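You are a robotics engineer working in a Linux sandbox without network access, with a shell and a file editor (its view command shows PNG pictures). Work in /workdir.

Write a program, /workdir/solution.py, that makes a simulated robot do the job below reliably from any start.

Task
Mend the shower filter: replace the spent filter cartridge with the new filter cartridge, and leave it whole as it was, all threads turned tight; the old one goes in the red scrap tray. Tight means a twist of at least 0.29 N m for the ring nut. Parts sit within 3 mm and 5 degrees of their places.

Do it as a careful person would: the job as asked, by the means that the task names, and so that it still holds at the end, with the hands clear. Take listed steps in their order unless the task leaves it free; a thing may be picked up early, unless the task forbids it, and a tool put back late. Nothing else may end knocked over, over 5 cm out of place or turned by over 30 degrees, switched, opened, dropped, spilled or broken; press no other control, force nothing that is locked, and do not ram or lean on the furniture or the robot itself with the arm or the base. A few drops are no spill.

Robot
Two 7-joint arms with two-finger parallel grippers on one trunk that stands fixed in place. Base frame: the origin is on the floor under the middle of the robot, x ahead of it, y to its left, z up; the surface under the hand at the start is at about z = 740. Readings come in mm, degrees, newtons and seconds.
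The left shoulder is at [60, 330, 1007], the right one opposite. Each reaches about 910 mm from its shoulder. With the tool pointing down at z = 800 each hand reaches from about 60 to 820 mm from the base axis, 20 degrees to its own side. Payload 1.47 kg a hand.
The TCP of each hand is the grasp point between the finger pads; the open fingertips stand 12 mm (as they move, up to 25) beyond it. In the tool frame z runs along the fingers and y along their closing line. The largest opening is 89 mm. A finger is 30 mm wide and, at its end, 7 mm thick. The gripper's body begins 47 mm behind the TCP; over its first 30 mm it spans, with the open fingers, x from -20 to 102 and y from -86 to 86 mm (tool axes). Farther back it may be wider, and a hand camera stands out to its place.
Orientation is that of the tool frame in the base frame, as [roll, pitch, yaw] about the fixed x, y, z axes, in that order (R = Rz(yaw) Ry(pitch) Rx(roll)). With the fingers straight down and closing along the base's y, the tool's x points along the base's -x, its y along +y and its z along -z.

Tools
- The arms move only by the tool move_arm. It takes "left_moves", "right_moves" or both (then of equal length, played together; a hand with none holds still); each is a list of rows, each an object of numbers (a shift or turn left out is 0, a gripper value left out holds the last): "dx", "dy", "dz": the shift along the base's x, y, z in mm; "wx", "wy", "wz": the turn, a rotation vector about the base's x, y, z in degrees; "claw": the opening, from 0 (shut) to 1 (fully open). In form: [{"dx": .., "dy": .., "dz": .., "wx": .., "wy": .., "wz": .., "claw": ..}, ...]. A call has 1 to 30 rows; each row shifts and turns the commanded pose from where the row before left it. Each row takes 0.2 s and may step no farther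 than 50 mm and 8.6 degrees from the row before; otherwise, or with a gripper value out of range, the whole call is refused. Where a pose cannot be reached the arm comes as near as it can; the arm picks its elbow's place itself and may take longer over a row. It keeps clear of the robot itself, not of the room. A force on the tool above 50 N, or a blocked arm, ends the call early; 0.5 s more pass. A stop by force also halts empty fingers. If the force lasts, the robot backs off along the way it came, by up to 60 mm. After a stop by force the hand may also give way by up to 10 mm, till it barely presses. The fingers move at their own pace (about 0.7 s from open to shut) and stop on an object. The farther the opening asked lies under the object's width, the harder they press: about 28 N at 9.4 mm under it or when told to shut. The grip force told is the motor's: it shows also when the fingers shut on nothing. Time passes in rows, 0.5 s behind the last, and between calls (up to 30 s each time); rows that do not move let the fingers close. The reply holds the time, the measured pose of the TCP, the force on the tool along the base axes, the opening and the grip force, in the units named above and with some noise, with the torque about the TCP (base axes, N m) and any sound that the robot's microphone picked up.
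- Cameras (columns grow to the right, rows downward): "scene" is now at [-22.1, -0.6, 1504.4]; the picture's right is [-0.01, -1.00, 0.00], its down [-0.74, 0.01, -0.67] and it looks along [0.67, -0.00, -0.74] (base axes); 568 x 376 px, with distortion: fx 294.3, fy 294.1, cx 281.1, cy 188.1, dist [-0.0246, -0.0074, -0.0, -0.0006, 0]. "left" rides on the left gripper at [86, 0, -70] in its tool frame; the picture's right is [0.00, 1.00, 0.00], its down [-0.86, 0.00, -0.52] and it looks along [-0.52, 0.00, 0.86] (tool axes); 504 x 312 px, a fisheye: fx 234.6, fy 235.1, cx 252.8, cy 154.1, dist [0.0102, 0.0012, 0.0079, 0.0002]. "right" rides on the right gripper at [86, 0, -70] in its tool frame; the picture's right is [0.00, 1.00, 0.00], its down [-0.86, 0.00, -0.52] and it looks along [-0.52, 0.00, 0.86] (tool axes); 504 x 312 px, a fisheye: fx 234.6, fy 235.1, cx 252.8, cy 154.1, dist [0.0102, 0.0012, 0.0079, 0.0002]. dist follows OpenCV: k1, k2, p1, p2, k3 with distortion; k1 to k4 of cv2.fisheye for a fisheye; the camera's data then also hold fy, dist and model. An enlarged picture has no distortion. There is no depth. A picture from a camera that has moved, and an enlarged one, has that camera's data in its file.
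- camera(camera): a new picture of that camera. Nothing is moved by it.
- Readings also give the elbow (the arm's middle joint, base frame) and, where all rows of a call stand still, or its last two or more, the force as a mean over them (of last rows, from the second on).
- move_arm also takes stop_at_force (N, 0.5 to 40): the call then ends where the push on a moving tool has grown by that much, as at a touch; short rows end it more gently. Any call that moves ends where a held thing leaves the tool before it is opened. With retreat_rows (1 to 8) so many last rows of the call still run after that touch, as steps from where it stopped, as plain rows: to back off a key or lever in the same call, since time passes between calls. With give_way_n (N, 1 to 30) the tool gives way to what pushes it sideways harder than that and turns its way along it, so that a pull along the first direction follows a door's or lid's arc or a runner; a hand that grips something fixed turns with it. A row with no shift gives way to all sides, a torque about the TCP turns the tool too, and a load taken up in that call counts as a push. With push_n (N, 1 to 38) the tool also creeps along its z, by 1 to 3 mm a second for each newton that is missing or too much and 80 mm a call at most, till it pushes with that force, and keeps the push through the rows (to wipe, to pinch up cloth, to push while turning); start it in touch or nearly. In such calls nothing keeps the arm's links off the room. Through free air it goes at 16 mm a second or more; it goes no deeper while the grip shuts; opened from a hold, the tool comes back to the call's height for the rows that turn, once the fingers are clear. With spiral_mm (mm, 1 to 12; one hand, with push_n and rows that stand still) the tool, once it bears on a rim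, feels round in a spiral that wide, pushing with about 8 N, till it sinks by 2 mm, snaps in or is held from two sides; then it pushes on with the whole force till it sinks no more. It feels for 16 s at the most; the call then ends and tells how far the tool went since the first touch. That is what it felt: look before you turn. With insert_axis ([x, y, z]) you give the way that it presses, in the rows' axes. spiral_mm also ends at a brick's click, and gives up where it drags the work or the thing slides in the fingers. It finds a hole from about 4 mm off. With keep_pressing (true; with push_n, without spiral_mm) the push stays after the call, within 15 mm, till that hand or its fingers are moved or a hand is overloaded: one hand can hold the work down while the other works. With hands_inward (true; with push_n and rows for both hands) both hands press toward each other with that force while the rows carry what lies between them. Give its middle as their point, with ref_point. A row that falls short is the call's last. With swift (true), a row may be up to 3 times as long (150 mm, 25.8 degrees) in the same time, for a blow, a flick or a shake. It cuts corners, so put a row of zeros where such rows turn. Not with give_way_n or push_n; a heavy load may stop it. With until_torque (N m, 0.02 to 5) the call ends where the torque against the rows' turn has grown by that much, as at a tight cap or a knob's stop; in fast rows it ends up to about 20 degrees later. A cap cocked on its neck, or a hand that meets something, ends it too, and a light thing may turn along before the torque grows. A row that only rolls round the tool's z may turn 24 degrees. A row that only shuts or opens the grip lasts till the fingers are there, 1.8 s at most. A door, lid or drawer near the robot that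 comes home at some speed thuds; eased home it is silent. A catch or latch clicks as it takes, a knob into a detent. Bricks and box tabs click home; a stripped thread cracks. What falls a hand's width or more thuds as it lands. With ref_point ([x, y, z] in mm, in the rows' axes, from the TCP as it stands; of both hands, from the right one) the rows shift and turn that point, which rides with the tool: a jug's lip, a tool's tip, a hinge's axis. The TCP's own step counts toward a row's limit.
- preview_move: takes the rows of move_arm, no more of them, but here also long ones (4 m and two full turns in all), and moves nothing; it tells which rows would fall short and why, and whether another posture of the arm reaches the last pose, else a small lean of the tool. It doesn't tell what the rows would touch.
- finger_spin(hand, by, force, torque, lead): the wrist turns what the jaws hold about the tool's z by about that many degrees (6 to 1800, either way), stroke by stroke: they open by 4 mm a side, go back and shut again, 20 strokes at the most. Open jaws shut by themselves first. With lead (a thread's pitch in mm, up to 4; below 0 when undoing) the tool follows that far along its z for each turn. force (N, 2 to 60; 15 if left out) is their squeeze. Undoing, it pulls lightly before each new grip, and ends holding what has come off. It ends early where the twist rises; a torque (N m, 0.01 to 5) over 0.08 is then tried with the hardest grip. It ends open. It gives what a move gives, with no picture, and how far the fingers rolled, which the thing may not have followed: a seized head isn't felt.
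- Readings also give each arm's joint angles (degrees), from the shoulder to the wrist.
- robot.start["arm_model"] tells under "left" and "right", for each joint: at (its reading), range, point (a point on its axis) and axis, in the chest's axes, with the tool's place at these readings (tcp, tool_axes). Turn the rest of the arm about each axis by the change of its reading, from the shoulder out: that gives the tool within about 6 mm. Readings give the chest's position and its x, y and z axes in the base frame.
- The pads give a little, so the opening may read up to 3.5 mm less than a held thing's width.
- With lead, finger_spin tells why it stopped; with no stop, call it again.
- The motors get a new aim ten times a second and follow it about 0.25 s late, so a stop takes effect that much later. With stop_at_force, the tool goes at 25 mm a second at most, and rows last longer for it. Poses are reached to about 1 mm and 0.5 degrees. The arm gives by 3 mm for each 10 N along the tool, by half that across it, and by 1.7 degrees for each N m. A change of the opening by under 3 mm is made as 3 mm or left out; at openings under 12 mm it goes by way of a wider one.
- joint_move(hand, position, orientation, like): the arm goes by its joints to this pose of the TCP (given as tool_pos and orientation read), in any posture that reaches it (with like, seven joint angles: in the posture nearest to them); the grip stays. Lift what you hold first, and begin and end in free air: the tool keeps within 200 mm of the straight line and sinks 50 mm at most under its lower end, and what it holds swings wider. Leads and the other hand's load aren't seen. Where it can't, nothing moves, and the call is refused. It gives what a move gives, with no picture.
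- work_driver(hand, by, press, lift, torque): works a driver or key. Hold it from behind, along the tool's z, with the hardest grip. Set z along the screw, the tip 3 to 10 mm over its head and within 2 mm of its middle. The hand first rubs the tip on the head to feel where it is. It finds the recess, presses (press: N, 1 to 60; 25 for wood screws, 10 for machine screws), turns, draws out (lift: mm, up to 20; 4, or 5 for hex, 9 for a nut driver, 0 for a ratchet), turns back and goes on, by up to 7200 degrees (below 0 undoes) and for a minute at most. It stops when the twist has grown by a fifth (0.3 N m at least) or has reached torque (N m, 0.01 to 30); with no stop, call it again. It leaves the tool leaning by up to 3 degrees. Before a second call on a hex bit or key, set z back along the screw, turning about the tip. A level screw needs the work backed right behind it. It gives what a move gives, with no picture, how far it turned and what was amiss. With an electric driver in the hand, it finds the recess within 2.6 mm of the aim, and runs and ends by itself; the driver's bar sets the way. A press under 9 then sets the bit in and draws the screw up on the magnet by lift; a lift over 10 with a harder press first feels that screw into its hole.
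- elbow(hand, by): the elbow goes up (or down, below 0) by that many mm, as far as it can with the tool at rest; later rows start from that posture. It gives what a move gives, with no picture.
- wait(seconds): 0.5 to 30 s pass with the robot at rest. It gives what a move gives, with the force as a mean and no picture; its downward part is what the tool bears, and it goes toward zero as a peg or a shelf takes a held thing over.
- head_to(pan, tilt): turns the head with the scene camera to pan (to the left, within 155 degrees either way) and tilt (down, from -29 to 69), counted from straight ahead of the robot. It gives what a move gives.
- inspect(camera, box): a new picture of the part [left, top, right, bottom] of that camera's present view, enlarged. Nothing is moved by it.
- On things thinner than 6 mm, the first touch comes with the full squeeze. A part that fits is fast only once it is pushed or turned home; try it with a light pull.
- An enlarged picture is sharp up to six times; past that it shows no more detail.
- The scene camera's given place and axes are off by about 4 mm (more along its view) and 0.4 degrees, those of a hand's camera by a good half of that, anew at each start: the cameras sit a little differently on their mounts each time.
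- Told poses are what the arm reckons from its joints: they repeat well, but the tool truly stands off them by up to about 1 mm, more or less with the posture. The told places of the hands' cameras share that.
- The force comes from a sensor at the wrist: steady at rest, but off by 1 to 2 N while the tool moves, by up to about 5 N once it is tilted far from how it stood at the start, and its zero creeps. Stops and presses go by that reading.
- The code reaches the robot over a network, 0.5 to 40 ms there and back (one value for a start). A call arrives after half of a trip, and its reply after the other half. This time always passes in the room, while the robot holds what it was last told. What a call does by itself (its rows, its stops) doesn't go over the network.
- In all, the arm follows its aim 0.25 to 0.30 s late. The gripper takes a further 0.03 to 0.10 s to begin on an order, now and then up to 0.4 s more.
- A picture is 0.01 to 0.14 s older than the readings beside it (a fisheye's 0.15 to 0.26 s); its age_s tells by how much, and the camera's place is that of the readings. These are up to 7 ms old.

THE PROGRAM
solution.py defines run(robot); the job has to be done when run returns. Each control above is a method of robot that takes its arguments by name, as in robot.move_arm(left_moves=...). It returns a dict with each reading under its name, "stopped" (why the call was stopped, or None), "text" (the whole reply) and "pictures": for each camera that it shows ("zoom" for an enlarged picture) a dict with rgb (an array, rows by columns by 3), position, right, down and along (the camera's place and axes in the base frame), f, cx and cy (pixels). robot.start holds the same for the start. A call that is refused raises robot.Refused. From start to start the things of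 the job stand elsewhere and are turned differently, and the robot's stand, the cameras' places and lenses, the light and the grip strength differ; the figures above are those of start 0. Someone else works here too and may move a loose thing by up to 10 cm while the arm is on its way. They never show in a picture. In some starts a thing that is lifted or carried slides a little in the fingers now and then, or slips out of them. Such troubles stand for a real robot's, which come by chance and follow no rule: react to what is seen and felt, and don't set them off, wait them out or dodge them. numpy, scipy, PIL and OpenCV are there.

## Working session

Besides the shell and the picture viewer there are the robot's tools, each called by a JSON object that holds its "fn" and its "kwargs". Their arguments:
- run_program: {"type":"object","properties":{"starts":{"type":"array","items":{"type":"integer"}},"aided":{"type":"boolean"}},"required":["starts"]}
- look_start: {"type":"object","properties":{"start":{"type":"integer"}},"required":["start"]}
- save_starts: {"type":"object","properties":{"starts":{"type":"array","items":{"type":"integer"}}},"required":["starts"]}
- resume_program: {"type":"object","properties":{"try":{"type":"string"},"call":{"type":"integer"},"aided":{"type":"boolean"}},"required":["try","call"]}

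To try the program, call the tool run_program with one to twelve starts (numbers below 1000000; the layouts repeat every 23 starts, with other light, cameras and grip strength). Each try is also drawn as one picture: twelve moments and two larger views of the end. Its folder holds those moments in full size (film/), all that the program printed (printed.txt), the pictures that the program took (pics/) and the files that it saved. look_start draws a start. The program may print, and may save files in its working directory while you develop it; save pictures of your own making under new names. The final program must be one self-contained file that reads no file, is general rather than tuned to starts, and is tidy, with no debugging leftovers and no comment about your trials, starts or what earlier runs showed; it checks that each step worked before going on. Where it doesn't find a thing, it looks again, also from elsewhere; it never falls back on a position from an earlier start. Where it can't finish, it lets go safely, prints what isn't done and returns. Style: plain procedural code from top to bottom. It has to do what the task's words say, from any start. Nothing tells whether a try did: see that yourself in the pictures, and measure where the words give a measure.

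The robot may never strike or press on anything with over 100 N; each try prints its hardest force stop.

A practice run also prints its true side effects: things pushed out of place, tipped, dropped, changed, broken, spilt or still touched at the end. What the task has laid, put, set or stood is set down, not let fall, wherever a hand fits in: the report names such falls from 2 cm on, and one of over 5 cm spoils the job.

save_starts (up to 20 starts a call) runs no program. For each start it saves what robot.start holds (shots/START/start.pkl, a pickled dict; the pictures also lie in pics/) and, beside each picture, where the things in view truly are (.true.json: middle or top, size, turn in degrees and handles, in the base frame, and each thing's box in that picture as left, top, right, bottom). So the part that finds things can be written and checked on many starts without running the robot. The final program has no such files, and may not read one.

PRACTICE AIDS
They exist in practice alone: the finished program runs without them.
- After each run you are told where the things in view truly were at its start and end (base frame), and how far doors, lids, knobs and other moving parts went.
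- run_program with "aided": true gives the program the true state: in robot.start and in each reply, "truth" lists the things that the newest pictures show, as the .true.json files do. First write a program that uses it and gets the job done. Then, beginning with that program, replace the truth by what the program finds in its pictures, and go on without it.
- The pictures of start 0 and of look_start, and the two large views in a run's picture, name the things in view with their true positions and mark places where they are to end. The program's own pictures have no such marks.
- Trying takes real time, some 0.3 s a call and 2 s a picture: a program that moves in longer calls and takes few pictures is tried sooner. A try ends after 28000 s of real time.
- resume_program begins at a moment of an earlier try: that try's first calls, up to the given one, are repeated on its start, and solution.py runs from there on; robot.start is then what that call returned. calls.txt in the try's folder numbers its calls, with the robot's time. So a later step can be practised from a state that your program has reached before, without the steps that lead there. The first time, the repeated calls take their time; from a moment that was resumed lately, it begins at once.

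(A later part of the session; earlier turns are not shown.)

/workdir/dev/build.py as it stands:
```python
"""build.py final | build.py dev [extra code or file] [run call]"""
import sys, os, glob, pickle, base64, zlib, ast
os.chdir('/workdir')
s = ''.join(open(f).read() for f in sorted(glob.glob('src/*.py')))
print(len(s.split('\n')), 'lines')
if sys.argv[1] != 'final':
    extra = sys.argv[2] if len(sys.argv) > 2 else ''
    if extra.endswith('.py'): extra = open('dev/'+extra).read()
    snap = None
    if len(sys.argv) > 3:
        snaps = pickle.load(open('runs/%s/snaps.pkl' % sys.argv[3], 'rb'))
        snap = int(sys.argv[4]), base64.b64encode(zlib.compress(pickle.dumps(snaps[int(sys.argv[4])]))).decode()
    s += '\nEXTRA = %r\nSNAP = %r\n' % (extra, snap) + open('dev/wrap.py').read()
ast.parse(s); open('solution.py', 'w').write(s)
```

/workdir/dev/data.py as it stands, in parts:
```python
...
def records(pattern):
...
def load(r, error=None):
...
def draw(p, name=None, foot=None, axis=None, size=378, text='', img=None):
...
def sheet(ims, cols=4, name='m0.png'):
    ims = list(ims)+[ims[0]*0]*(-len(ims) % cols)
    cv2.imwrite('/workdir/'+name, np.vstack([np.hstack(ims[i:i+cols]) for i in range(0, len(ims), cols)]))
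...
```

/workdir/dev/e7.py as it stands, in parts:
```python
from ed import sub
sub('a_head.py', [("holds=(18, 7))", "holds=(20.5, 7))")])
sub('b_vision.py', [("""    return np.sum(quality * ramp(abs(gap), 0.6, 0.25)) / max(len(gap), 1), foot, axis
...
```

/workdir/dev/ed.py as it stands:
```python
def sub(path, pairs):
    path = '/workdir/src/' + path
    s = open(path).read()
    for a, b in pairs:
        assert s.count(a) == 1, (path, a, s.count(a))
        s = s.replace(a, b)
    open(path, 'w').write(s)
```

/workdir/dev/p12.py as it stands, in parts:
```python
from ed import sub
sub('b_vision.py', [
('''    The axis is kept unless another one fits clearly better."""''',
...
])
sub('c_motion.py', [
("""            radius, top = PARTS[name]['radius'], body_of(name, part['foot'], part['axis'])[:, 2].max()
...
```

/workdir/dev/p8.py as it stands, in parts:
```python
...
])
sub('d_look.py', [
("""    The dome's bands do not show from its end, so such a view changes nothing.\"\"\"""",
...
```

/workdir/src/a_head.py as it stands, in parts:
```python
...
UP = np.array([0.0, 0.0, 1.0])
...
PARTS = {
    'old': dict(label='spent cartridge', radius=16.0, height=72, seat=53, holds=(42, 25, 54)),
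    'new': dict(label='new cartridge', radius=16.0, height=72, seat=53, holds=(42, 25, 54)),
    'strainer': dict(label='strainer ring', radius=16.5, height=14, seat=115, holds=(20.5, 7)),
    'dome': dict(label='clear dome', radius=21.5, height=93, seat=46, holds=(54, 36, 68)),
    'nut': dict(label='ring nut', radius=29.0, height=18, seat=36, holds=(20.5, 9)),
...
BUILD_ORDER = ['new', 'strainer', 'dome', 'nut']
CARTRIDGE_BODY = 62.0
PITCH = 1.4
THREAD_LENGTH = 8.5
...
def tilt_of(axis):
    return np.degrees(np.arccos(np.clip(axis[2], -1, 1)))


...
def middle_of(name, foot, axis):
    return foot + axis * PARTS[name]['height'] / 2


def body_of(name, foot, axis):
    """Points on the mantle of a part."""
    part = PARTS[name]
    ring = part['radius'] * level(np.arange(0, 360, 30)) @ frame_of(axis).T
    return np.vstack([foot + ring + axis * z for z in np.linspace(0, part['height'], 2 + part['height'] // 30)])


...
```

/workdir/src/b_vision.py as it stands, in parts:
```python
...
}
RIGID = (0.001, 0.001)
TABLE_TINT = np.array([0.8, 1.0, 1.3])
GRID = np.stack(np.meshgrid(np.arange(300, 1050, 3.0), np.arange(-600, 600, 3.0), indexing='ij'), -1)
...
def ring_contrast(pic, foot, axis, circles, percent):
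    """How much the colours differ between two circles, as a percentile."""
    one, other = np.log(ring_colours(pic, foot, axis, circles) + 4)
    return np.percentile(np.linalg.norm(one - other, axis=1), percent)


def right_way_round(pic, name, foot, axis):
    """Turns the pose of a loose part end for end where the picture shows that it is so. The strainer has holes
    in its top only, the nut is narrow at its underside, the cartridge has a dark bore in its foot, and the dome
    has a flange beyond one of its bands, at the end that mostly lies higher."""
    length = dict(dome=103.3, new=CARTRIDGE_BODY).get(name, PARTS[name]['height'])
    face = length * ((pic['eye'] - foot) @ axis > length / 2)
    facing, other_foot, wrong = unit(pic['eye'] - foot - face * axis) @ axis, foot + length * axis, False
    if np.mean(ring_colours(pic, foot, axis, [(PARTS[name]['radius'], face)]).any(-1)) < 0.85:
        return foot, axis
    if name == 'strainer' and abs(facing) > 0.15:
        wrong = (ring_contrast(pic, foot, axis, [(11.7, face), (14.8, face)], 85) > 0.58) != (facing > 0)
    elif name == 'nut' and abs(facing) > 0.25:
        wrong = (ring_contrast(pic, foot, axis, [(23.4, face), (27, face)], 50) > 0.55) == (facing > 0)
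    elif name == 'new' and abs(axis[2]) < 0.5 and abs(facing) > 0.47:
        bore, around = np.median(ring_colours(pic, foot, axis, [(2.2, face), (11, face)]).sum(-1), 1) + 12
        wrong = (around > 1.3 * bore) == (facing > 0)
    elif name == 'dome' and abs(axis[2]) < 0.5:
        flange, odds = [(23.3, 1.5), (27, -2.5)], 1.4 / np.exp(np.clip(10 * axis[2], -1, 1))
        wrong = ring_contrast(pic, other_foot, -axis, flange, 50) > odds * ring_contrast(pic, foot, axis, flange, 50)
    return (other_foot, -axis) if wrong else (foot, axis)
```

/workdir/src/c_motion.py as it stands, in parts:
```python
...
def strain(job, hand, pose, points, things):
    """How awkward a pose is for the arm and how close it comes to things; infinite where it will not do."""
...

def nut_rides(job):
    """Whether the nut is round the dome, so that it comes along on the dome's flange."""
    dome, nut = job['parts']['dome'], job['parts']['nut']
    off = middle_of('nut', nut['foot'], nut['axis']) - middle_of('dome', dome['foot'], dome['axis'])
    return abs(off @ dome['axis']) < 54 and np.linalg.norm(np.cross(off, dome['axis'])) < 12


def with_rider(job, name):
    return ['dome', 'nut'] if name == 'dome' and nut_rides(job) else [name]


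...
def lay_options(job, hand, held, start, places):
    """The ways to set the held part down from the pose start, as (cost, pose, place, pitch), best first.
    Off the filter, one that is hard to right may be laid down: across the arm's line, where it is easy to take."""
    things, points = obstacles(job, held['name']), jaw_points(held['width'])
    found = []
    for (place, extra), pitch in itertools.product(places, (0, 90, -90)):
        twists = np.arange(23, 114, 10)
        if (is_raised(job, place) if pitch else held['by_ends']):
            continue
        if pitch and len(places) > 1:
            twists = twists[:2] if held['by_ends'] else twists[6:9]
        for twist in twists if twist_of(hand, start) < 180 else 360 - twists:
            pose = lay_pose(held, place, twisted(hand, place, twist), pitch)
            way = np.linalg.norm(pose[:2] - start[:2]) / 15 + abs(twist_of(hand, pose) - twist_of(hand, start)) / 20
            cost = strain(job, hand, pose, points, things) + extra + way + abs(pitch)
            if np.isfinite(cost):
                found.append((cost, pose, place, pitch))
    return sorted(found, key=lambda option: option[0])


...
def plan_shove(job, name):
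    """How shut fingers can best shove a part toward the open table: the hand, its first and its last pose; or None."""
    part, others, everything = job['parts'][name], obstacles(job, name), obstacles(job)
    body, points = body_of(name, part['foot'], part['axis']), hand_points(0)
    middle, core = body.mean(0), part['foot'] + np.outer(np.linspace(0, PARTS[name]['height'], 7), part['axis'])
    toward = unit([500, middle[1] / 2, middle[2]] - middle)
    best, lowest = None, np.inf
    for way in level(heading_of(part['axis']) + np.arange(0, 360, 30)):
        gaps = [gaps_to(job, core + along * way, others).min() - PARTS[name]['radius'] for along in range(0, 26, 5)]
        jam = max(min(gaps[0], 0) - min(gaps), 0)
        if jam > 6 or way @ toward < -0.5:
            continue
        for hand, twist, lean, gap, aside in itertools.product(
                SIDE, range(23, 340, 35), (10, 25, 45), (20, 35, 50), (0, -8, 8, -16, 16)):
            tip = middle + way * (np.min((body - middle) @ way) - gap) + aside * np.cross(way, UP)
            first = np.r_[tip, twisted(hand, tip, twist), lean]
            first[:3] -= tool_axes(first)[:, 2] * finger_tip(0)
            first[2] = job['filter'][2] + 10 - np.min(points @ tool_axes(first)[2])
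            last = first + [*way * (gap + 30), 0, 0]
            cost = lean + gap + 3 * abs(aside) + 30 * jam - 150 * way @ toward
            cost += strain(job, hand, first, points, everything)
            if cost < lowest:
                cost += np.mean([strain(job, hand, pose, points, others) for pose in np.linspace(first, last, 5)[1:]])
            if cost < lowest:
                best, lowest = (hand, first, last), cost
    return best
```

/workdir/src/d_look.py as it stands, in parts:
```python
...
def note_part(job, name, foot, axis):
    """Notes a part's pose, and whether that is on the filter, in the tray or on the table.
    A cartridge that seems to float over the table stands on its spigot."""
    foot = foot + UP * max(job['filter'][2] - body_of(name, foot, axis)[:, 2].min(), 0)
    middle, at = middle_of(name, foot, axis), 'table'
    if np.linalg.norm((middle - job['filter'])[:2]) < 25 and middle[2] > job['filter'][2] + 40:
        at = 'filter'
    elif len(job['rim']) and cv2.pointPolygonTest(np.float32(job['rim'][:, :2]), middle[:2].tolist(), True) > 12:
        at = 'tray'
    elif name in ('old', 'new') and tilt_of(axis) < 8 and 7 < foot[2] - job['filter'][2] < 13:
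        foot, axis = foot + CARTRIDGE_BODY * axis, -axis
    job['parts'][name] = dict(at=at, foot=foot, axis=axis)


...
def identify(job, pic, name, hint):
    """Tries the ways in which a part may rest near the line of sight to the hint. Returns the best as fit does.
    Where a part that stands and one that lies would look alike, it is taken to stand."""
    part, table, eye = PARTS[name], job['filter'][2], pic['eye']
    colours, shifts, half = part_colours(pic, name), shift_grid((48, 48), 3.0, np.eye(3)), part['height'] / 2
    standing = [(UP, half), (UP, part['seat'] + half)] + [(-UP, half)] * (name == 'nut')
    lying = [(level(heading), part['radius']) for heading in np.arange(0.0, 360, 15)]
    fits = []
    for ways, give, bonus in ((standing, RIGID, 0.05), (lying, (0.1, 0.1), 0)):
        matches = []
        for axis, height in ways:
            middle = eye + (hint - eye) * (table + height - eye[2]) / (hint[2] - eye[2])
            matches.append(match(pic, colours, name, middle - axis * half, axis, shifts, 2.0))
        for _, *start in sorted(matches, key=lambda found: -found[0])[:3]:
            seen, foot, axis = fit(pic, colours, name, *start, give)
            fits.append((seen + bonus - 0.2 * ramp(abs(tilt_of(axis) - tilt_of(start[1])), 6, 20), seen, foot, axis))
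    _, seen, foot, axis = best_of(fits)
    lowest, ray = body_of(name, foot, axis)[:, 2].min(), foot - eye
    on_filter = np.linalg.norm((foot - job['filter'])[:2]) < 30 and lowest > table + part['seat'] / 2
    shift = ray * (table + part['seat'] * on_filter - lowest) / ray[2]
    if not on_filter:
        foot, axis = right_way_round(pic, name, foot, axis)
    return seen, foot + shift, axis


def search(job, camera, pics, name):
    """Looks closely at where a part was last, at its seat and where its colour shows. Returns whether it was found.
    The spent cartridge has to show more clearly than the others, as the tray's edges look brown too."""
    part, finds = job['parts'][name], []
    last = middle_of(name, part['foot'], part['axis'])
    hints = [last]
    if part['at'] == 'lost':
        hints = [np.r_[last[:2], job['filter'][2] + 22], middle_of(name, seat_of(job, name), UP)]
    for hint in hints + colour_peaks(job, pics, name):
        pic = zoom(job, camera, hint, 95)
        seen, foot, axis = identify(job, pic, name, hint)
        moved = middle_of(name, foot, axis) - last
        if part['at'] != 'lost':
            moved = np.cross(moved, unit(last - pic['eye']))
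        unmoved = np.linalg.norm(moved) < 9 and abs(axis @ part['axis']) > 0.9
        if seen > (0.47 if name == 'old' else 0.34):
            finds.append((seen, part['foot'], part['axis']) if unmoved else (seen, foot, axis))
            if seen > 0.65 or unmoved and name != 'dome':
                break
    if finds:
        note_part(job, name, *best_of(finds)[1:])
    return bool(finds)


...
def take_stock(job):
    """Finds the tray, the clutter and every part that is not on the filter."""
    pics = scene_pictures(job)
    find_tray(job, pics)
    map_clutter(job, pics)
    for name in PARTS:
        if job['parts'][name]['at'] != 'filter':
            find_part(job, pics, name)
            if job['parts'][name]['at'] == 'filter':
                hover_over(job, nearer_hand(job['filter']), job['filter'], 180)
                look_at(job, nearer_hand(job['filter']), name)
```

```bash
cd /workdir && grep -v "ident\| tray " runs/057_start74/log.txt | cut -c1-170 | sed -n '/t=1[1-9][0-9][0-9]/,$p' | awk 'NR<=45 || NR>=150' | head -80
```

```text
== stock call 721 t=1101 free
pick_up t=1108 dome left [504.3 -68.9 779.   29.5 -38. ] twist 71 hold 68
   #203 l dome seen 0.43 [523.6 -58.3 769.2] tilt 86.1 moved [85.6 48.2  5.1] | true [484.0, -81.0, 766.0] tilt 88 err [-0.8 -0.1  6.4]
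Setback: the clear dome does not rest as it seemed to.
== stock call 739 t=1122 free
pick_up t=1127 dome left [497.3 -73.1 784.   29.4 -25. ] twist 72 hold 36
   #216 l dome seen 0.46 [522.1 -59.6 771.5] tilt 86.1 moved [-1.4 -1.3  2.3] | true [484.0, -81.0, 766.0] tilt 88 err [-2.3 -1.4  8.7]
   #217 l dome seen 0.44 [521.5 -60.1 769.1] tilt 86.1 moved [-0.7 -0.4 -2.4] | true [484.0, -81.0, 766.0] tilt 88 err [-2.9 -1.8  6.3]
   #218 l dome seen 0.30 [522.6 -59.5 786.5] tilt 86.1 moved [ 0.9  0.3 -1.2] | true [485.0, -81.0, 785.0] tilt 88 err [-2.6 -1.5  4.7]
   #219 l dome seen 0.32 [502.5  94.  788.4] tilt 90.4 moved [-0.2 -0.1  0.6] | true [488.0, 53.0, 783.0] tilt 92 err [-1.1 -2.8  5.1]
lower t=1158 [491.3  64.  783.   70.9 -21.4] twist 103 now [491.8  64.2 801.7  70.9 -21.5] held [-34.4  -0.1   1.3] True
let_go t=1161 [491.6  63.9 784.6  70.9 -21.6]
   #220 l dome seen 0.47 [502.7  96.7 767.3] tilt 89.8 moved [ 0.7  3.1 -3.4] | true [488.0, 53.0, 764.0] tilt 90 err [-0.5 -0.3  3.5]
== stock call 772 t=1164 free
   #226 l strainer seen 0.96 [658.5  -0.3 856.1] tilt 0.1 moved [-0.3 -0.   0.1] | true [659.0, 0.0, 862.0] tilt 0 err [-0.5 -0.2  1.1]
pick_up t=1183 dome left [490.9  61.1 771.5 251.   45. ] twist 283 hold 54
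   #238 l dome seen 0.59 [470.7   4.  768.1] tilt 89.8 moved [0.5 3.1 6.3] | true [488.0, 53.0, 764.0] tilt 90 err [-2.2 -5.   4.3]
   #239 l dome seen 0.59 [470.7   4.  768.1] tilt 89.8 moved [0. 0. 0.] | true [488.0, 53.0, 764.0] tilt 90 err [-2.2 -5.   4.3]
   #240 l dome seen 0.59 [470.5   3.7 787.8] tilt 89.9 moved [0. 0. 0.] | true [488.0, 53.0, 784.0] tilt 90 err [-2.  -5.5  3.9]
   #241 l dome seen 0.59 [471.2 158.2 770.2] tilt 0.2 moved [0. 0. 0.] 
lower t=1220 [465.8 151.3 804.2 244.5 -45. ] twist 268 now [ 466.5  151.2  834.6 -115.7  -44.8] held [-38.4  -0.   52. ] True
let_go t=1225 [ 465.9  150.9  798.4 -115.6  -44.9]
   #242 l dome seen 0.59 [469.8 159.7 740.4] tilt 0.3 moved [0. 0. 0.] 
== stock call 815 t=1228 free
   #248 l strainer seen 0.96 [658.5  -0.2 855.9] tilt 0.1 moved [ 0.1  0.1 -0.2] 
pick_up t=1251 dome left [462.5 158.2 819.5  10.4  35. ] twist 34 hold 68
   #253 l dome seen 0.96 [471.4 162.9 729.7] tilt 0.3 moved [  1.6   3.3 -10.6] 
   #254 l dome seen 0.72 [471.  162.6 730.2] tilt 0.3 moved [ -0.4  -0.4 -10.1] 
Setback: the clear dome is not between the fingers.
== stock call 840 t=1268 free
pick_up t=1273 dome left [467.5 155.7 805.5  60.8  35. ] twist 84 hold 54
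   #260 l dome seen 0.93 [471.3 162.5 729.9] tilt 0.3 moved [  0.3  -0.1 -10.5] 
   #261 l dome seen 0.57 [471.3 162.5 730.3] tilt 0.3 moved [  0.   -0.  -10.1] 
   #262 l dome seen 0.70 [471.3 162.9 748. ] tilt 0.1 moved [ -0.1  -0.1 -10.1] 
   #263 l dome seen 0.26 None 
lower t=1300 [650.5  -1.7 861.7  14.1  35.1] twist 43 now [650.4  -1.6 975.4  14.1  35.5] held [37.2  0.  66.1] False
   #264 l dome seen 0.29 [655.5   0.7 902.1] tilt 0.2 moved [-2.9  0.7  2.6] 
lower t=1316 [653.3  -2.4 859.1  14.1  35.1] twist 43 now [652.9  -2.2 975.1  14.1  35. ] held [37.8  1.4 62.5] False
   #265 l dome seen 0.26 None 
lower t=1333 [653.3  -2.4 859.1  14.1  35.1] twist 43 now [653.2  -2.5 972.8  14.1  35.1] held [37.8  1.4 62.5] False
   #266 l dome seen 0.25 None 
lower t=1349 [654.8  -2.4 859.1  14.1  35.1] twist 43 now [654.9  -2.5 973.   14.1  35.5] held [37.8  1.4 62.5] False
   #267 l dome seen 0.27 None 
lower t=1365 [651.8  -2.4 859.1  14.1  35.1] twist 43 now [651.8  -2.3 972.8  14.2  35.1] held [37.8  1.4 62.5] False
   #268 l dome seen 0.30 [657.2  -0.5 899.5] tilt 0.3 moved [-0.   0.1 -0.2] 
lower t=2005 [648.2  -2.5 859.5  24.1  44.8] twist 54 now [647.9  -2.  973.6  24.1  45. ] held [44.1 -0.1 59.4] False
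   #352 l dome seen 0.49 [657.7   1.2 899.9] tilt 0.2 moved [-0.1 -0.3 -0.5] 
lower t=2022 [648.3  -5.2 859.9  24.1  44.8] twist 54 now [647.8  -5.4 973.2  24.2  44.6] held [44.6 -0.3 59.6] False
Setback: the clear dome did not go down.
put_aside t=2035 
   #353 l dome seen 0.50 [657.7  -2.9 900.2] tilt 0.3 moved [-0.2  0.1  0. ] 
   #354 l dome seen 0.81 [ 530.  -138.8  758.6] tilt 0.4 moved [-0.1 -0.4  0.1] 
lower t=2043 [ 520.7 -135.6  813.8  -22.    44.8] twist 23 now [ 520.7 -135.8  832.4  -22.    45. ] held [44.5 -0.6 59.4] False
let_go t=2047 [ 521.  -136.5  804.1  -22.    44.4]
   #355 l dome seen 0.97 [ 530.3 -139.9  730.1] tilt 0.5 moved [  0.4   0.6 -10.3] 
== stock call 1311 t=2050 free
   #361 l strainer seen 0.96 [658.5  -1.  856.1] tilt 0.1 moved [ 0.2 -1.5 -0.1] 
pick_up t=2071 dome left [ 523.3 -142.6  805.5   18.    35. ] twist 64 hold 54
   #364 l dome seen 0.89 [ 529.7 -139.7  729.9] tilt 0.4 moved [ -0.6   0.2 -10.5] 
   #365 l dome seen 0.75 [ 529.7 -139.9  730.2] tilt 0.4 moved [ -0.   -0.2 -10.2] 
   #366 l dome seen 0.78 [ 529.5 -139.7  748.7] tilt 0.3 moved [  0.1  -0.1 -10.2] 
   #367 l dome seen 0.38 [658.3   1.1 900.5] tilt 0.2 moved [0.3 1.5 0.4] 
lower t=2100 [652.   -6.6 861.2  44.1  35.3] twist 74 now [652.3  -5.8 975.4  44.   35.6] held [36.   0.8 66.3] False
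   #368 l dome seen 0.33 [657.9   0.4 900. ] tilt 0.1 moved [-0.1 -0.3 -0. ] 
lower t=2116 [652.   -6.4 861.2  44.1  35.3] twist 74 now [651.8  -6.7 975.4  44.1  35.2] held [36.2  0.7 66.2] False
   #369 l dome seen 0.31 [657.9   0.5 900. ] tilt 0.3 moved [ 0.2 -0.3 -0.1] 
lower t=2133 [651.9  -6.  861.3  44.1  35.3] twist 74 now [651.8  -5.5 976.   44.1  35.2] held [36.4  0.3 66.2] False
   #370 l dome seen 0.30 [657.8   1.2 900.4] tilt 0.1 moved [-0.1  0.7 -0.2] 
lower t=2149 [653.5  -6.7 861.6  44.1  35.3] twist 74 now [654.   -6.7 975.2  44.2  35.3] held [36.2  0.9 66.7] False
   #371 l dome seen 0.33 [659.8   0.2 900.6] tilt 0.2 moved [-0.2 -0.3  0.1] 
lower t=2166 [650.7  -6.4 861.5  44.1  35.3] twist 74 now [650.3  -6.2 975.5  44.2  35.5] held [36.4  0.8 66.4] False
   #372 l dome seen 0.30 [655.9  -0.5 900.3] tilt 0.6 moved [ 0.1  0.  -0.1] 
lower t=2183 [652.   -4.9 861.5  44.1  35.3] twist 74 now [652.7  -5.  975.6  44.1  35.5] held [36.4  0.7 66.5] False
   #373 l dome seen 0.31 [658.    2.2 901.1] tilt 0.2 moved [-0.1  0.1  0.4] 
lower t=2199 [652.1  -8.  861.1  44.1  35.3] twist 74 now [652.1  -7.7 975.9  44.2  35.4] held [36.1  0.8 66.1] False
Setback: the clear dome did not go down.
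put_aside t=2212 
   #374 l dome seen 0.32 [658.3  -1.2 899.9] tilt 0.1 moved [ 0.   0.3 -0.3] 
   #375 l dome seen 0.69 [ 529.5 -141.2  757.6] tilt 0.2 moved [-1.1 -1.4 -0.3] 
lower t=2220 [ 522.9 -142.4  815.7   18.    35.3] twist 64 now [ 523.3 -141.3  832.7   17.7   35.3] held [37.5  0.  65.9] False
```

View /workdir/runs/057_start74/film.png

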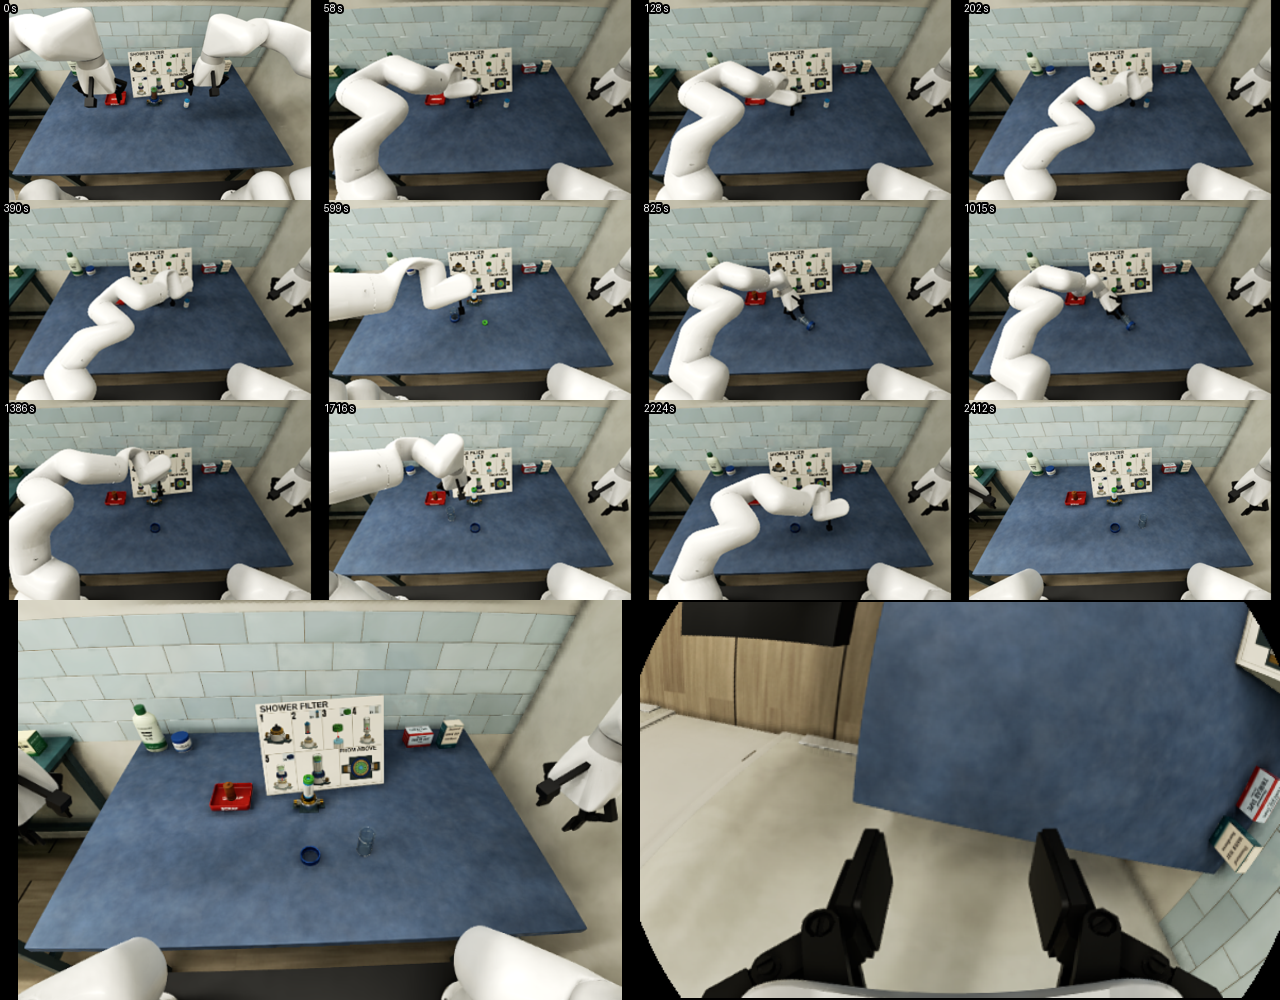

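```bash
cd /workdir/dev && cat > p13.py <<'EOF'
from ed import sub
sub('a_head.py', [("CARTRIDGE_BODY = 62.0\n", "")])
sub('b_vision.py', [
("RIGID = (0.001, 0.001)\n", """# Turned end for end within this length from its foot, a part looks much the same.
EVEN_LENGTH = {'old': 62, 'new': 62, 'strainer': 14, 'dome': 103.3, 'nut': 18}
RIGID = (0.001, 0.001)
"""),
("    length = dict(dome=103.3, new=CARTRIDGE_BODY).get(name, PARTS[name]['height'])\n", "    length = EVEN_LENGTH[name]\n"),
])
sub('c_motion.py', [
('''def nut_rides(job):
    """Whether the nut is round the dome, so that it comes along on the dome's flange."""
    dome, nut = job['parts']['dome'], job['parts']['nut']
    off = middle_of('nut', nut['foot'], nut['axis']) - middle_of('dome', dome['foot'], dome['axis'])
    return abs(off @ dome['axis']) < 54 and np.linalg.norm(np.cross(off, dome['axis'])) < 12
''', '''def is_in_nut(job, foot, axis):
    """Whether a dome with that pose passes through the nut."""
    nut = job['parts']['nut']
    off = middle_of('nut', nut['foot'], nut['axis']) - middle_of('dome', foot, axis)
    return abs(off @ axis) < 54 and np.linalg.norm(np.cross(off, axis)) < 12


def nut_rides(job):
    """Whether the nut is round the dome, so that it comes along on the dome's flange."""
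    return is_in_nut(job, job['parts']['dome']['foot'], job['parts']['dome']['axis'])
'''),
('''    """How shut fingers can best shove a part toward the open table: the hand, its first and its last pose; or None."""
''', '''    """How shut fingers can best shove a part toward the open table: the hand, its first and its last pose; or None.
    The dome is better not shoved out of the nut."""
'''),
("""            continue
        for hand, twist, lean, gap, aside""", """            continue
        unfit = 30 * jam - 150 * way @ toward - 150 * (len(with_rider(job, name)) - 1) * min(way @ part['axis'], 0)
        for hand, twist, lean, gap, aside"""),
("""            cost = lean + gap + 3 * abs(aside) + 30 * jam - 150 * way @ toward
            cost += strain(job, hand, first, points, everything)
""", """            cost = unfit + lean + gap + 3 * abs(aside) + strain(job, hand, first, points, everything)
"""),
])
sub('d_look.py', [
('''    A cartridge that seems to float over the table stands on its spigot."""
''', '''    A cartridge that seems to float over the table stands on its head, and so does a dome that seems sunk in it."""
    uneven = PARTS[name]['height'] - EVEN_LENGTH[name]
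    if uneven and tilt_of(axis) < 8 and abs(foot[2] - job['filter'][2] - uneven) < 3:
        foot, axis = foot + EVEN_LENGTH[name] * axis, -axis
'''),
("""    elif name in ('old', 'new') and tilt_of(axis) < 8 and 7 < foot[2] - job['filter'][2] < 13:
        foot, axis = foot + CARTRIDGE_BODY * axis, -axis
""", ""),
('''as the tray's edges look brown too."""''', '''as the tray's edges look brown too.
    A dome that shows one band only is likely to have the other in the nut."""'''),
("np.linalg.norm(moved) < 9 and", "np.linalg.norm(moved) < 12 and"),
("""            finds.append((seen, part['foot'], part['axis']) if unmoved else (seen, foot, axis))
""", """            merit = seen + 0.1 * (name == 'dome' and is_in_nut(job, foot, axis))
            finds.append((merit, part['foot'], part['axis']) if unmoved else (merit, foot, axis))
"""),
("""    for name in PARTS:
        if job['parts'][name]['at'] != 'filter':
            find_part""", """    for name in ('old', 'new', 'strainer', 'nut', 'dome'):
        if job['parts'][name]['at'] != 'filter':
            find_part"""),
])
EOF
PYTHONPATH=. python3 p13.py; cd ..; awk 'length>120 {print FILENAME": "FNR}' src/*.py; grep -n "note_part" src/*.py; python3 dev/build.py dev "def screw_on(*a): raise SystemExit" 057_start74 815
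```

```text
src/d_look.py:52:def note_part(job, name, foot, axis):
src/d_look.py:73:    note_part(job, name, *found)
src/d_look.py:226:        note_part(job, name, *best_of(finds)[1:])
src/e_task.py:13:            note_part(job, name, *found)
src/e_task.py:79:    note_part(job, name, job['parts'][name]['foot'], job['parts'][name]['axis'])
1369 lines
```

```bash
cd /workdir/dev && cat > p14.py <<'EOF'
from ed import sub
sub('d_look.py', [
('''    A cartridge that seems to float over the table stands on its head, and so does a dome that seems sunk in it."""
    uneven = PARTS[name]['height'] - EVEN_LENGTH[name]
    if uneven and tilt_of(axis) < 8 and abs(foot[2] - job['filter'][2] - uneven) < 3:
        foot, axis = foot + EVEN_LENGTH[name] * axis, -axis
    foot = foot + UP * max(job['filter'][2] - body_of(name, foot, axis)[:, 2].min(), 0)
''', '''    One that would just stand on the table if it were turned end for end is so."""
    other_way = foot + EVEN_LENGTH[name] * axis, -axis
    if abs(height_of(job, name, *other_way)) < 3 and abs(height_of(job, name, foot, axis)) > 7:
        foot, axis = other_way
    foot = foot - UP * min(height_of(job, name, foot, axis), 0)
'''),
('''def note_part(''', '''def height_of(job, name, foot, axis):
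    """The height of a part's lowest point over the table."""
    return body_of(name, foot, axis)[:, 2].min() - job['filter'][2]


def note_part('''),
("""    lowest, ray = body_of(name, foot, axis)[:, 2].min(), foot - eye
    on_filter = np.linalg.norm((foot - job['filter'])[:2]) < 30 and lowest > table + part['seat'] / 2
    shift = ray * (table + part['seat'] * on_filter - lowest) / ray[2]
""", """    height, ray = height_of(job, name, foot, axis), foot - eye
    on_filter = np.linalg.norm((foot - job['filter'])[:2]) < 30 and height > part['seat'] / 2
    shift = ray * (part['seat'] * on_filter - height) / ray[2]
"""),
])
EOF
PYTHONPATH=. python3 p14.py; cd ..; awk 'length>120 {print FILENAME": "FNR}' src/*.py; python3 dev/build.py dev "def screw_on(*a): raise SystemExit" 057_start74 815
```

```text
1374 lines
```

{"fn": "resume_program", "kwargs": {"try": "057_start74", "call": 815, "aided": true}}

```text
start 74: the program ran to its end; ended at 1704 s after 281 calls; force stops 0; side effects: none; picture: runs/058_start74/film.png
truly, at the start (base frame, mm): new filter cartridge middle [619.0, -207.0, 776.0], turned -156.0 degrees; strainer ring middle [658.0, 0.0, 862.0], turned -90.0 degrees; clear filter dome middle [658.0, 0.0, 832.0], turned -90.0 degrees; ring nut middle [658.0, 0.0, 785.0], turned -90.0 degrees; spent filter cartridge middle [658.0, 0.0, 829.0], turned -90.0 degrees; scrap top [698.0, 260.0, 744.0], turned -90.0 degrees
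truly, at the end (base frame, mm): new filter cartridge middle [659.0, 0.0, 829.0], turned -130.0 degrees; strainer ring middle [659.0, 0.0, 862.0], turned -88.0 degrees; clear filter dome middle [659.0, 0.0, 832.0], turned -96.0 degrees; ring nut middle [658.0, 0.0, 793.0], turned -77.0 degrees; spent filter cartridge middle [700.0, 264.0, 780.0], turned -67.0 degrees; scrap top [698.0, 260.0, 744.0], turned -90.0 degrees
EXC SystemExit()
Setback: the clear dome does not rest as it seemed to.
Setback: the clear dome does not rest as it seemed to.
Setback: the clear dome does not rest as it seemed to.
Setback: the clear dome does not rest as it seemed to.
Setback: the clear dome does not rest as it seemed to.
Setback: the clear dome does not rest as it seemed to.
Setback: the clear dome does not rest as it seemed to.
END t=1704 cpu=51 made slips=0
```

```bash
cd /workdir && grep -v "ident old\|seen 0.[012]\| tray " runs/058_start74/log.txt | cut -c1-170 | head -70;  python3 dev/build.py dev "def screw_on(*a): raise SystemExit" 056_start74 402
```

```text
== stock call 815 t=1228 free
   #5 s ident strainer at [658.   0. 862.] seen 0.91 [658.7  -0.1 855.3] tilt 0 head -34 
   #6 l strainer seen 0.95 [658.6  -0.2 855.6] tilt 0.1 moved [ 0.2  0.1 -0.5] 
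   #9 s ident nut at [468.   3. 762.] seen 0.74 [455.2  -0.1 758.3] tilt 180 head 4 
   #10 s ident dome at [470. 160. 787.] seen 0.81 [463.9 161.9 740.3] tilt 0 head 149 
pick_up t=1250 dome left [462.7 156.9 805.5  20.4  35. ] twist 44 hold 54
   #11 l dome seen 0.97 [471.4 162.8 729.8] tilt 0.3 moved [  1.7   3.1 -10.5] 
Setback: the clear dome does not rest as it seemed to.
== stock call 835 t=1259 free
   #15 s ident nut at [455.  -0. 749.] seen 0.73 [455.3  -0.1 758.3] tilt 180 head -1 
   #16 s ident dome at [472. 163. 787.] seen 0.79 [463.8 161.9 740.3] tilt 0 head 141 
pick_up t=1264 dome left [460.7 158.6 789.7  20.9  40. ] twist 44 hold 54
   #17 l dome seen 0.96 [471.6 162.6 833. ] tilt 179.7 moved [-0.3 -0.1 -0.4] 
   #18 l dome seen 0.67 [471.6 162.7 833.9] tilt 179.7 moved [-0.   0.1  0.5] 
   #19 l dome seen 0.74 [471.5 162.6 851.3] tilt 179.8 moved [ 0.  -0.3 -0.4] 
   #20 l dome seen 0.76 [551.3 180.6 779.2] tilt 89.6 moved [-0.   0.2  0.3] 
lower t=1292 [531.3 142.6 773.3  61.  -50. ] twist 83 now [531.5 143.2 790.8  60.8 -50.2] held [-36.9  -0.1 -26. ] False
let_go t=1294 [531.3 142.6 775.8  60.7 -49.8]
   #21 l dome seen 0.87 [550.1 180.9 763.8] tilt 90.3 moved [-2.7  0.3 -0.7] 
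== stock call 861 t=1297 free
   #26 s ident strainer at [658.   0. 862.] seen 0.90 [658.7  -0.1 855.3] tilt 0 head 1 
   #27 l strainer seen 0.96 [658.4   0.  855.4] tilt 0.1 moved [-0.2  0.2 -0.2] 
   #28 s ident nut at [455.  -0. 749.] seen 0.75 [455.3  -0.2 758.3] tilt 180 head 0 
   #29 s ident dome at [527. 140. 764.] seen 0.88 [550.8 182.8 765.5] tilt 92 head -120 
pick_up t=1316 dome left [ 519.1  125.5  773.1 -119.3  -45. ] twist 265 hold 54
   #30 l dome seen 0.82 [550.3 180.7 763.9] tilt 90.3 moved [ 0.2 -0.2  0.1] 
   #31 l dome seen 0.79 [499.9  91.1 763.4] tilt 89.7 moved [-50.4 -89.6  -0.5] 
Setback: the clear dome does not rest as it seemed to.
== stock call 881 t=1335 free
   #35 s ident nut at [455.  -0. 749.] seen 0.77 [455.3  -0.1 758.3] tilt 180 head -4 
   #36 s ident dome at [523. 132. 764.] seen 0.89 [550.8 182.9 765.5] tilt 92 head -120 
pick_up t=1345 dome left [531.3 147.3 772.4  60.7 -50. ] twist 82 hold 54
   #37 l dome seen 0.94 [550.6 181.6 763.6] tilt 90.3 moved [50.8 90.5  0.2] 
Setback: the clear dome does not rest as it seemed to.
== stock call 893 t=1354 free
   #41 s ident nut at [455.  -0. 749.] seen 0.75 [455.3  -0.1 758.3] tilt 180 head -4 
   #42 s ident dome at [528. 141. 763.] seen 0.88 [550.9 182.8 765.4] tilt 92 head -120 
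pick_up t=1358 dome left [ 520.1  127.3  774.  -119.3  -38. ] twist 265 hold 54
   #43 l dome seen 0.88 [550.2 180.7 763.3] tilt 90.3 moved [-0.4 -0.9 -0.3] 
   #44 l dome seen 0.80 [499.7  90.8 763.1] tilt 89.7 moved [-50.5 -89.9  -0.2] 
Setback: the clear dome does not rest as it seemed to.
== stock call 906 t=1378 free
   #48 s ident nut at [455.  -0. 749.] seen 0.74 [455.3  -0.1 758.3] tilt 180 head -0 
   #49 s ident dome at [522. 131. 763.] seen 0.89 [551.2 182.8 764.9] tilt 92 head -120 
pick_up t=1388 dome left [530.8 146.3 773.   60.7 -45. ] twist 82 hold 54
   #50 l dome seen 0.86 [550.9 181.5 763.7] tilt 90.3 moved [51.2 90.7  0.6] 
Setback: the clear dome does not rest as it seemed to.
== stock call 918 t=1397 free
   #54 s ident nut at [455.  -0. 749.] seen 0.74 [455.3  -0.1 758.3] tilt 180 head 4 
   #55 s ident dome at [528. 141. 763.] seen 0.88 [550.8 182.9 765.5] tilt 92 head -120 
pick_up t=1401 dome left [ 520.4  127.2  774.1 -119.3  -38. ] twist 264 hold 54
   #56 l dome seen 0.90 [549.8 180.7 763.3] tilt 90.3 moved [-1.1 -0.9 -0.4] 
   #57 l dome seen 0.83 [500.1  91.  763. ] tilt 89.7 moved [-49.7 -89.7  -0.2] 
Setback: the clear dome does not rest as it seemed to.
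== stock call 931 t=1420 free
   #61 s ident nut at [455.  -0. 749.] seen 0.76 [455.3  -0.1 758.3] tilt 180 head -3 
   #62 s ident dome at [523. 132. 763.] seen 0.88 [550.9 182.9 765.3] tilt 92 head -120 
pick_up t=1430 dome left [531.6 147.2 772.1  60.7 -50. ] twist 82 hold 54
   #63 l dome seen 0.93 [551.  181.7 763.5] tilt 90.3 moved [50.9 90.7  0.5] 
Setback: the clear dome does not rest as it seemed to.
== stock call 943 t=1439 free
   #67 s ident nut at [455.  -0. 749.] seen 0.74 [455.3  -0.1 758.3] tilt 180 head -3 
   #68 s ident dome at [528. 141. 763.] seen 0.88 [550.8 182.9 765.5] tilt 92 head -120 
pick_up t=1444 dome left [ 519.5  125.6  771.9 -119.3  -50. ] twist 265 hold 54
   #69 l dome seen 0.82 [550.1 180.6 763.8] tilt 90.3 moved [-1.  -1.1  0.3] 
   #70 l dome seen 0.80 [550.5 180.9 764.2] tilt 90.3 moved [0.4 0.3 0.4] 
   #71 l dome seen 0.67 [550.1 179.8 780.5] tilt 90.5 moved [-0.5 -0.3 -0.4] 
   #72 l dome seen 0.73 [529.9 139.1 758. ] tilt 0.3 moved [ 0.2 -0.1 -0.6] 
lower t=1477 [524.7 147.8 804.6 305.   40.2] twist 326 now [525.1 147.9 822.  -55.3  40.3] held [34.4 -0.2 55.2] False
let_go t=1480 [525.3 148.6 805.3 -55.3  40.3]
1374 lines
```

{"fn": "resume_program", "kwargs": {"try": "056_start74", "call": 402, "aided": true}}

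```text
start 74: the program ran to its end; ended at 2025 s after 1148 calls; force stops 0; side effects: none; picture: runs/059_start74/film.png
truly, at the start (base frame, mm): new filter cartridge middle [619.0, -207.0, 776.0], turned -156.0 degrees; strainer ring middle [658.0, 0.0, 862.0], turned -90.0 degrees; clear filter dome middle [658.0, 0.0, 832.0], turned -90.0 degrees; ring nut middle [658.0, 0.0, 785.0], turned -90.0 degrees; spent filter cartridge middle [658.0, 0.0, 829.0], turned -90.0 degrees; scrap top [698.0, 260.0, 744.0], turned -90.0 degrees
truly, at the end (base frame, mm): new filter cartridge middle [659.0, 0.0, 829.0], turned -130.0 degrees; strainer ring middle [659.0, 0.0, 862.0], turned -88.0 degrees; clear filter dome middle [489.0, 59.0, 786.0], turned -161.0 degrees; ring nut middle [488.0, 58.0, 821.0], turned -138.0 degrees; spent filter cartridge middle [700.0, 264.0, 780.0], turned -67.0 degrees; scrap top [698.0, 260.0, 744.0], turned -90.0 degrees
Setback: the ring nut was not found.
Setback: the ring nut was not found.
Setback: the ring nut was not found.
Setback: the ring nut was not found.
Setback: the ring nut was not found.
Setback: the ring nut was not found.
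Setback: the ring nut was not found.
Setback: the ring nut was not found.
Setback: the ring nut was not found.
Setback: the ring nut was not found.
Setback: the ring nut was not found.
Setback: the ring nut was not found.
Setback: the ring nut was not found.
Setback: the ring nut was not found.
Setback: the ring nut was not found.
Setback: the ring nut was not found.
Setback: the ring nut was not found.
Setback: the ring nut was not found.
Setback: the ring nut was not found.
Setback: the ring nut was not found.
Not done: the clear dome is not in its place; the ring nut is not in its place; the ring nut is not 
END t=2024 cpu=357 made slips=0
```

```bash
cd /workdir && grep -v "ident old\|seen 0.[012]\| tray " runs/059_start74/log.txt | cut -c1-170 | head -60; cd dev; cat > e70.py <<'EOF'
from data import *
ims = []
flange = [(23.3, 1.5), (27, -2.5)]
for r in records('058_start74'):
    if r['n'] in (30, 31, 37, 70):
        p = load(r); foot, axis = r['out']; name = 'dome'
        ims.append(draw(p, name, foot, axis, text='#%d %.2f %.2f' % (r['n'], ring_contrast(p, foot, axis, flange, 50), ring_contrast(p, foot+103.3*axis, -axis, flange, 50))))
rs = [r for r in records('059_start74')]
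last = [r for r in rs if r.get('name') == 'dome'][-3:]
for r in last + [r for r in rs if r['n'] > last[-1]['n'] and r.get('ident') == 'nut'][:1]:
    ims.append(draw(load(r), text='#%d' % r['n']))
sheet(ims)
EOF
python3 e70.py
```

```text
== stock call 402 t=666 free
   #4 s ident nut at [605.  49. 762.] seen 0.66 [587.7  39.6 769.5] tilt 91 head 106 | true [586.0, 48.0, 768.0] tilt 90 err [-0.9  0.3  1.4]
   #5 s ident dome at [605.  49. 762.] seen 0.46 [576.9  69.1 771.4] tilt 96 head -70 | true [594.0, 26.0, 766.0] tilt 96 err [-1.  -0.2  0.5]
   #7 s ident dome at [630.   0. 762.] seen 0.46 [592.7  10.1 772. ] tilt 96 head -69 | true [594.0, 26.0, 766.0] tilt 96 err [ 15.1 -59.2   1.4]
   #8 s ident dome at [588. -18. 762.] seen 0.46 [592.7  10.1 772.1] tilt 96 head -69 | true [594.0, 26.0, 766.0] tilt 96 err [ 15.  -59.1   1.4]
   #12 s ident dome at [666. -27. 762.] seen 0.47 [592.4  10.2 772.3] tilt 96 head -69 | true [594.0, 26.0, 766.0] tilt 96 err [ 14.8 -59.1   1.5]
   #13 s ident dome at [582.  57. 762.] seen 0.47 [577.   69.2 771.6] tilt 96 head -70 | true [594.0, 26.0, 766.0] tilt 96 err [-1.  -0.2  0.6]
shove dome ('left', array([603.8, -75.9, 778. ,  22.5,  45. ]), array([576.1,  -0.9, 778. ,  22.5,  45. ]))
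== stock call 423 t=699 free
   #17 s ident nut at [585.  48. 769.] seen 0.58 [585.7  66.8 769.2] tilt 89 head 106 | true [584.0, 75.0, 768.0] tilt 90 err [-0.7  0.4  1.3]
   #18 s ident nut at [570.  72. 762.] seen 0.62 [580.2  84.2 769.4] tilt 90 head -74 | true [584.0, 75.0, 768.0] tilt 90 err [-1.4  0.5  1.3]
   #19 s ident nut at [615.  81. 762.] seen 0.62 [580.3  84.2 769.3] tilt 90 head -74 | true [584.0, 75.0, 768.0] tilt 90 err [-1.3  0.6  1.3]
   #20 s ident dome at [593.  26. 762.] seen 0.91 [577.4 110.8 776.6] tilt 98 head -81 | true [587.0, 65.0, 767.0] tilt 98 err [-2.1  0.4  2.8]
shove dome ('left', array([585.2, -39.5, 778. ,  24.2,  45. ]), array([572.3,  39.5, 778. ,  24.2,  45. ]))
== stock call 439 t=737 free
   #24 s ident nut at [583.  76. 769.] seen 0.70 [580.2  87.8 769.4] tilt 90 head -76 | true [584.0, 78.0, 768.0] tilt 90 err [-1.6  1.1  1.3]
   #25 s ident dome at [585.  65. 762.] seen 0.55 [581.5 153.8 761.7] tilt 89 head -85 | true [583.0, 105.0, 766.0] tilt 88 err [ 2.2  2.4 -3.2]
   #27 s ident dome at [585. 120. 762.] seen 0.52 [588.9  50.6 765.1] tilt 92 head 94 | true [583.0, 105.0, 766.0] tilt 88 err [ 2.5 -8.1 -2.4]
   #32 s ident dome at [603.  78. 762.] seen 0.53 [581.6 153.7 761.7] tilt 89 head -85 | true [583.0, 105.0, 766.0] tilt 88 err [ 2.3  2.4 -3.3]
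pick_up t=745 dome left [584.3 117.9 776.1  94.6   0. ] twist 117 hold 36
   #34 l dome seen 0.78 [578.6 152.8 764.7] tilt 88.7 moved [-2.8 -0.9  2.9] | true [583.0, 105.0, 766.0] tilt 88 err [-0.7  1.5 -0.3]
   #35 l dome seen 0.66 [579.2 153.5 764.8] tilt 88.7 moved [0.5 0.7 0.1] | true [583.0, 105.0, 766.0] tilt 88 err [-0.1  2.2 -0.2]
   #36 l dome seen 0.64 [579.3 153.6 786.9] tilt 88.7 moved [ 0.6 -0.2 -0.5] | true [583.0, 105.0, 788.0] tilt 88 err [-0.   2.3 -0. ]
   #37 l dome seen 0.65 [517.3 -37.4 786.7] tilt 89.9 moved [-0.2  0.3 -0.1] | true [481.0, -69.0, 787.0] tilt 89 err [ 1.1  1.2 -0.2]
lower t=777 [489.6 -60.  783.3  40.8   1. ] twist 83 now [489.8 -60.5 801.1  40.9   0.9] held [-35.9  -0.3  14.7] True
let_go t=780 [490.2 -61.1 779.6  40.9   0.8]
   #38 l dome seen 0.49 [516.7 -38.  766.1] tilt 89.8 moved [-1.  -0.3  0.7] | true [481.0, -69.0, 766.0] tilt 88 err [0.5 0.5 0.3]
== stock call 474 t=784 free
   #43 s ident strainer at [658.   0. 862.] seen 0.90 [658.7  -0.1 855.3] tilt 0 head -38 | true [659.0, 0.0, 862.0] tilt 0 err [-0.3 -0.1  0.3]
   #44 l strainer seen 0.96 [658.6  -0.2 855.6] tilt 0.1 moved [0.9 0.6 0.3] | true [659.0, 0.0, 862.0] tilt 0 err [-0.4 -0.2  0.6]
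   #47 s ident nut at [ 474. -102.  762.] seen 0.83 [456.3 -85.9 769.3] tilt 90 head -132 | true [453.0, -93.0, 768.0] tilt 90 err [-2.7  0.4  1.3]
   #48 s ident dome at [482. -68. 766.] seen 0.46 [ 439.1 -105.9  764.2] tilt 92 head 41 | true [481.0, -69.0, 766.0] tilt 88 err [-6.8 -6.5 -3. ]
   #49 s ident dome at [504. -51. 762.] seen 0.44 [489.1 -63.2 761.8] tilt 90 head 41 | true [481.0, -69.0, 766.0] tilt 88 err [43.  36.5 -4.2]
   #53 s ident dome at [468. -78. 762.] seen 0.47 [ 439.6 -106.   763.5] tilt 91 head 41 | true [481.0, -69.0, 766.0] tilt 88 err [-6.4 -6.4 -3.4]
pick_up t=804 dome left [483.1 -67.1 776.9  40.9  38. ] twist 84 hold 36
   #56 l dome seen 0.44 [514.8 -39.9 766.8] tilt 89.8 moved [-1.9 -1.9  0.7] | true [481.0, -69.0, 766.0] tilt 88 err [-1.4 -1.3  0.9]
   #57 l dome seen 0.44 [514.8 -39.9 766.8] tilt 89.8 moved [0. 0. 0.] | true [481.0, -69.0, 766.0] tilt 88 err [-1.4 -1.3  0.9]
   #58 l dome seen 0.44 [514.  -39.5 786.9] tilt 89.8 moved [0. 0. 0.] | true [480.0, -69.0, 786.0] tilt 88 err [-1.1 -1.   1. ]
   #59 l dome seen 0.44 [489.7  59.7 771.1] tilt 0.4 moved [0. 0. 0.] | true [489.0, 59.0, 815.0] tilt 2 err [0.6 0.4 2.6]
lower t=838 [498.7  65.2 784.7  30.9 -52. ] twist 62 now [499.7  65.6 815.   30.5 -51.9] held [-28.8   0.   35.4] True
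let_go t=842 [499.6  65.3 787.4  30.7 -51.8]
   #60 l dome seen 0.44 [491.   60.2 742.9] tilt 0.2 moved [0. 0. 0.] | true [489.0, 59.0, 786.0] tilt 0 err [1.8 1.1 3.4]
== stock call 517 t=845 free
   #65 s ident strainer at [658.   0. 862.] seen 0.91 [658.7  -0.1 855.3] tilt 0 head -33 | true [659.0, 0.0, 862.0] tilt 0 err [-0.3 -0.1  0.3]
   #66 l strainer seen 0.96 [658.4  -0.3 855.9] tilt 0.1 moved [-0.2 -0.1  0.3] | true [659.0, 0.0, 862.0] tilt 0 err [-0.6 -0.3  0.9]
Setback: the ring nut was not found.
== stock call 575 t=915 free
Setback: the ring nut was not found.
== stock call 626 t=973 free
Setback: the ring nut was not found.
== stock call 678 t=1029 free
Setback: the ring nut was not found.
== stock call 729 t=1089 free
Setback: the ring nut was not found.
== stock call 781 t=1148 free
Setback: the ring nut was not found.
== stock call 832 t=1204 free
Setback: the ring nut was not found.
== stock call 883 t=1261 free
Setback: the ring nut was not found.
```

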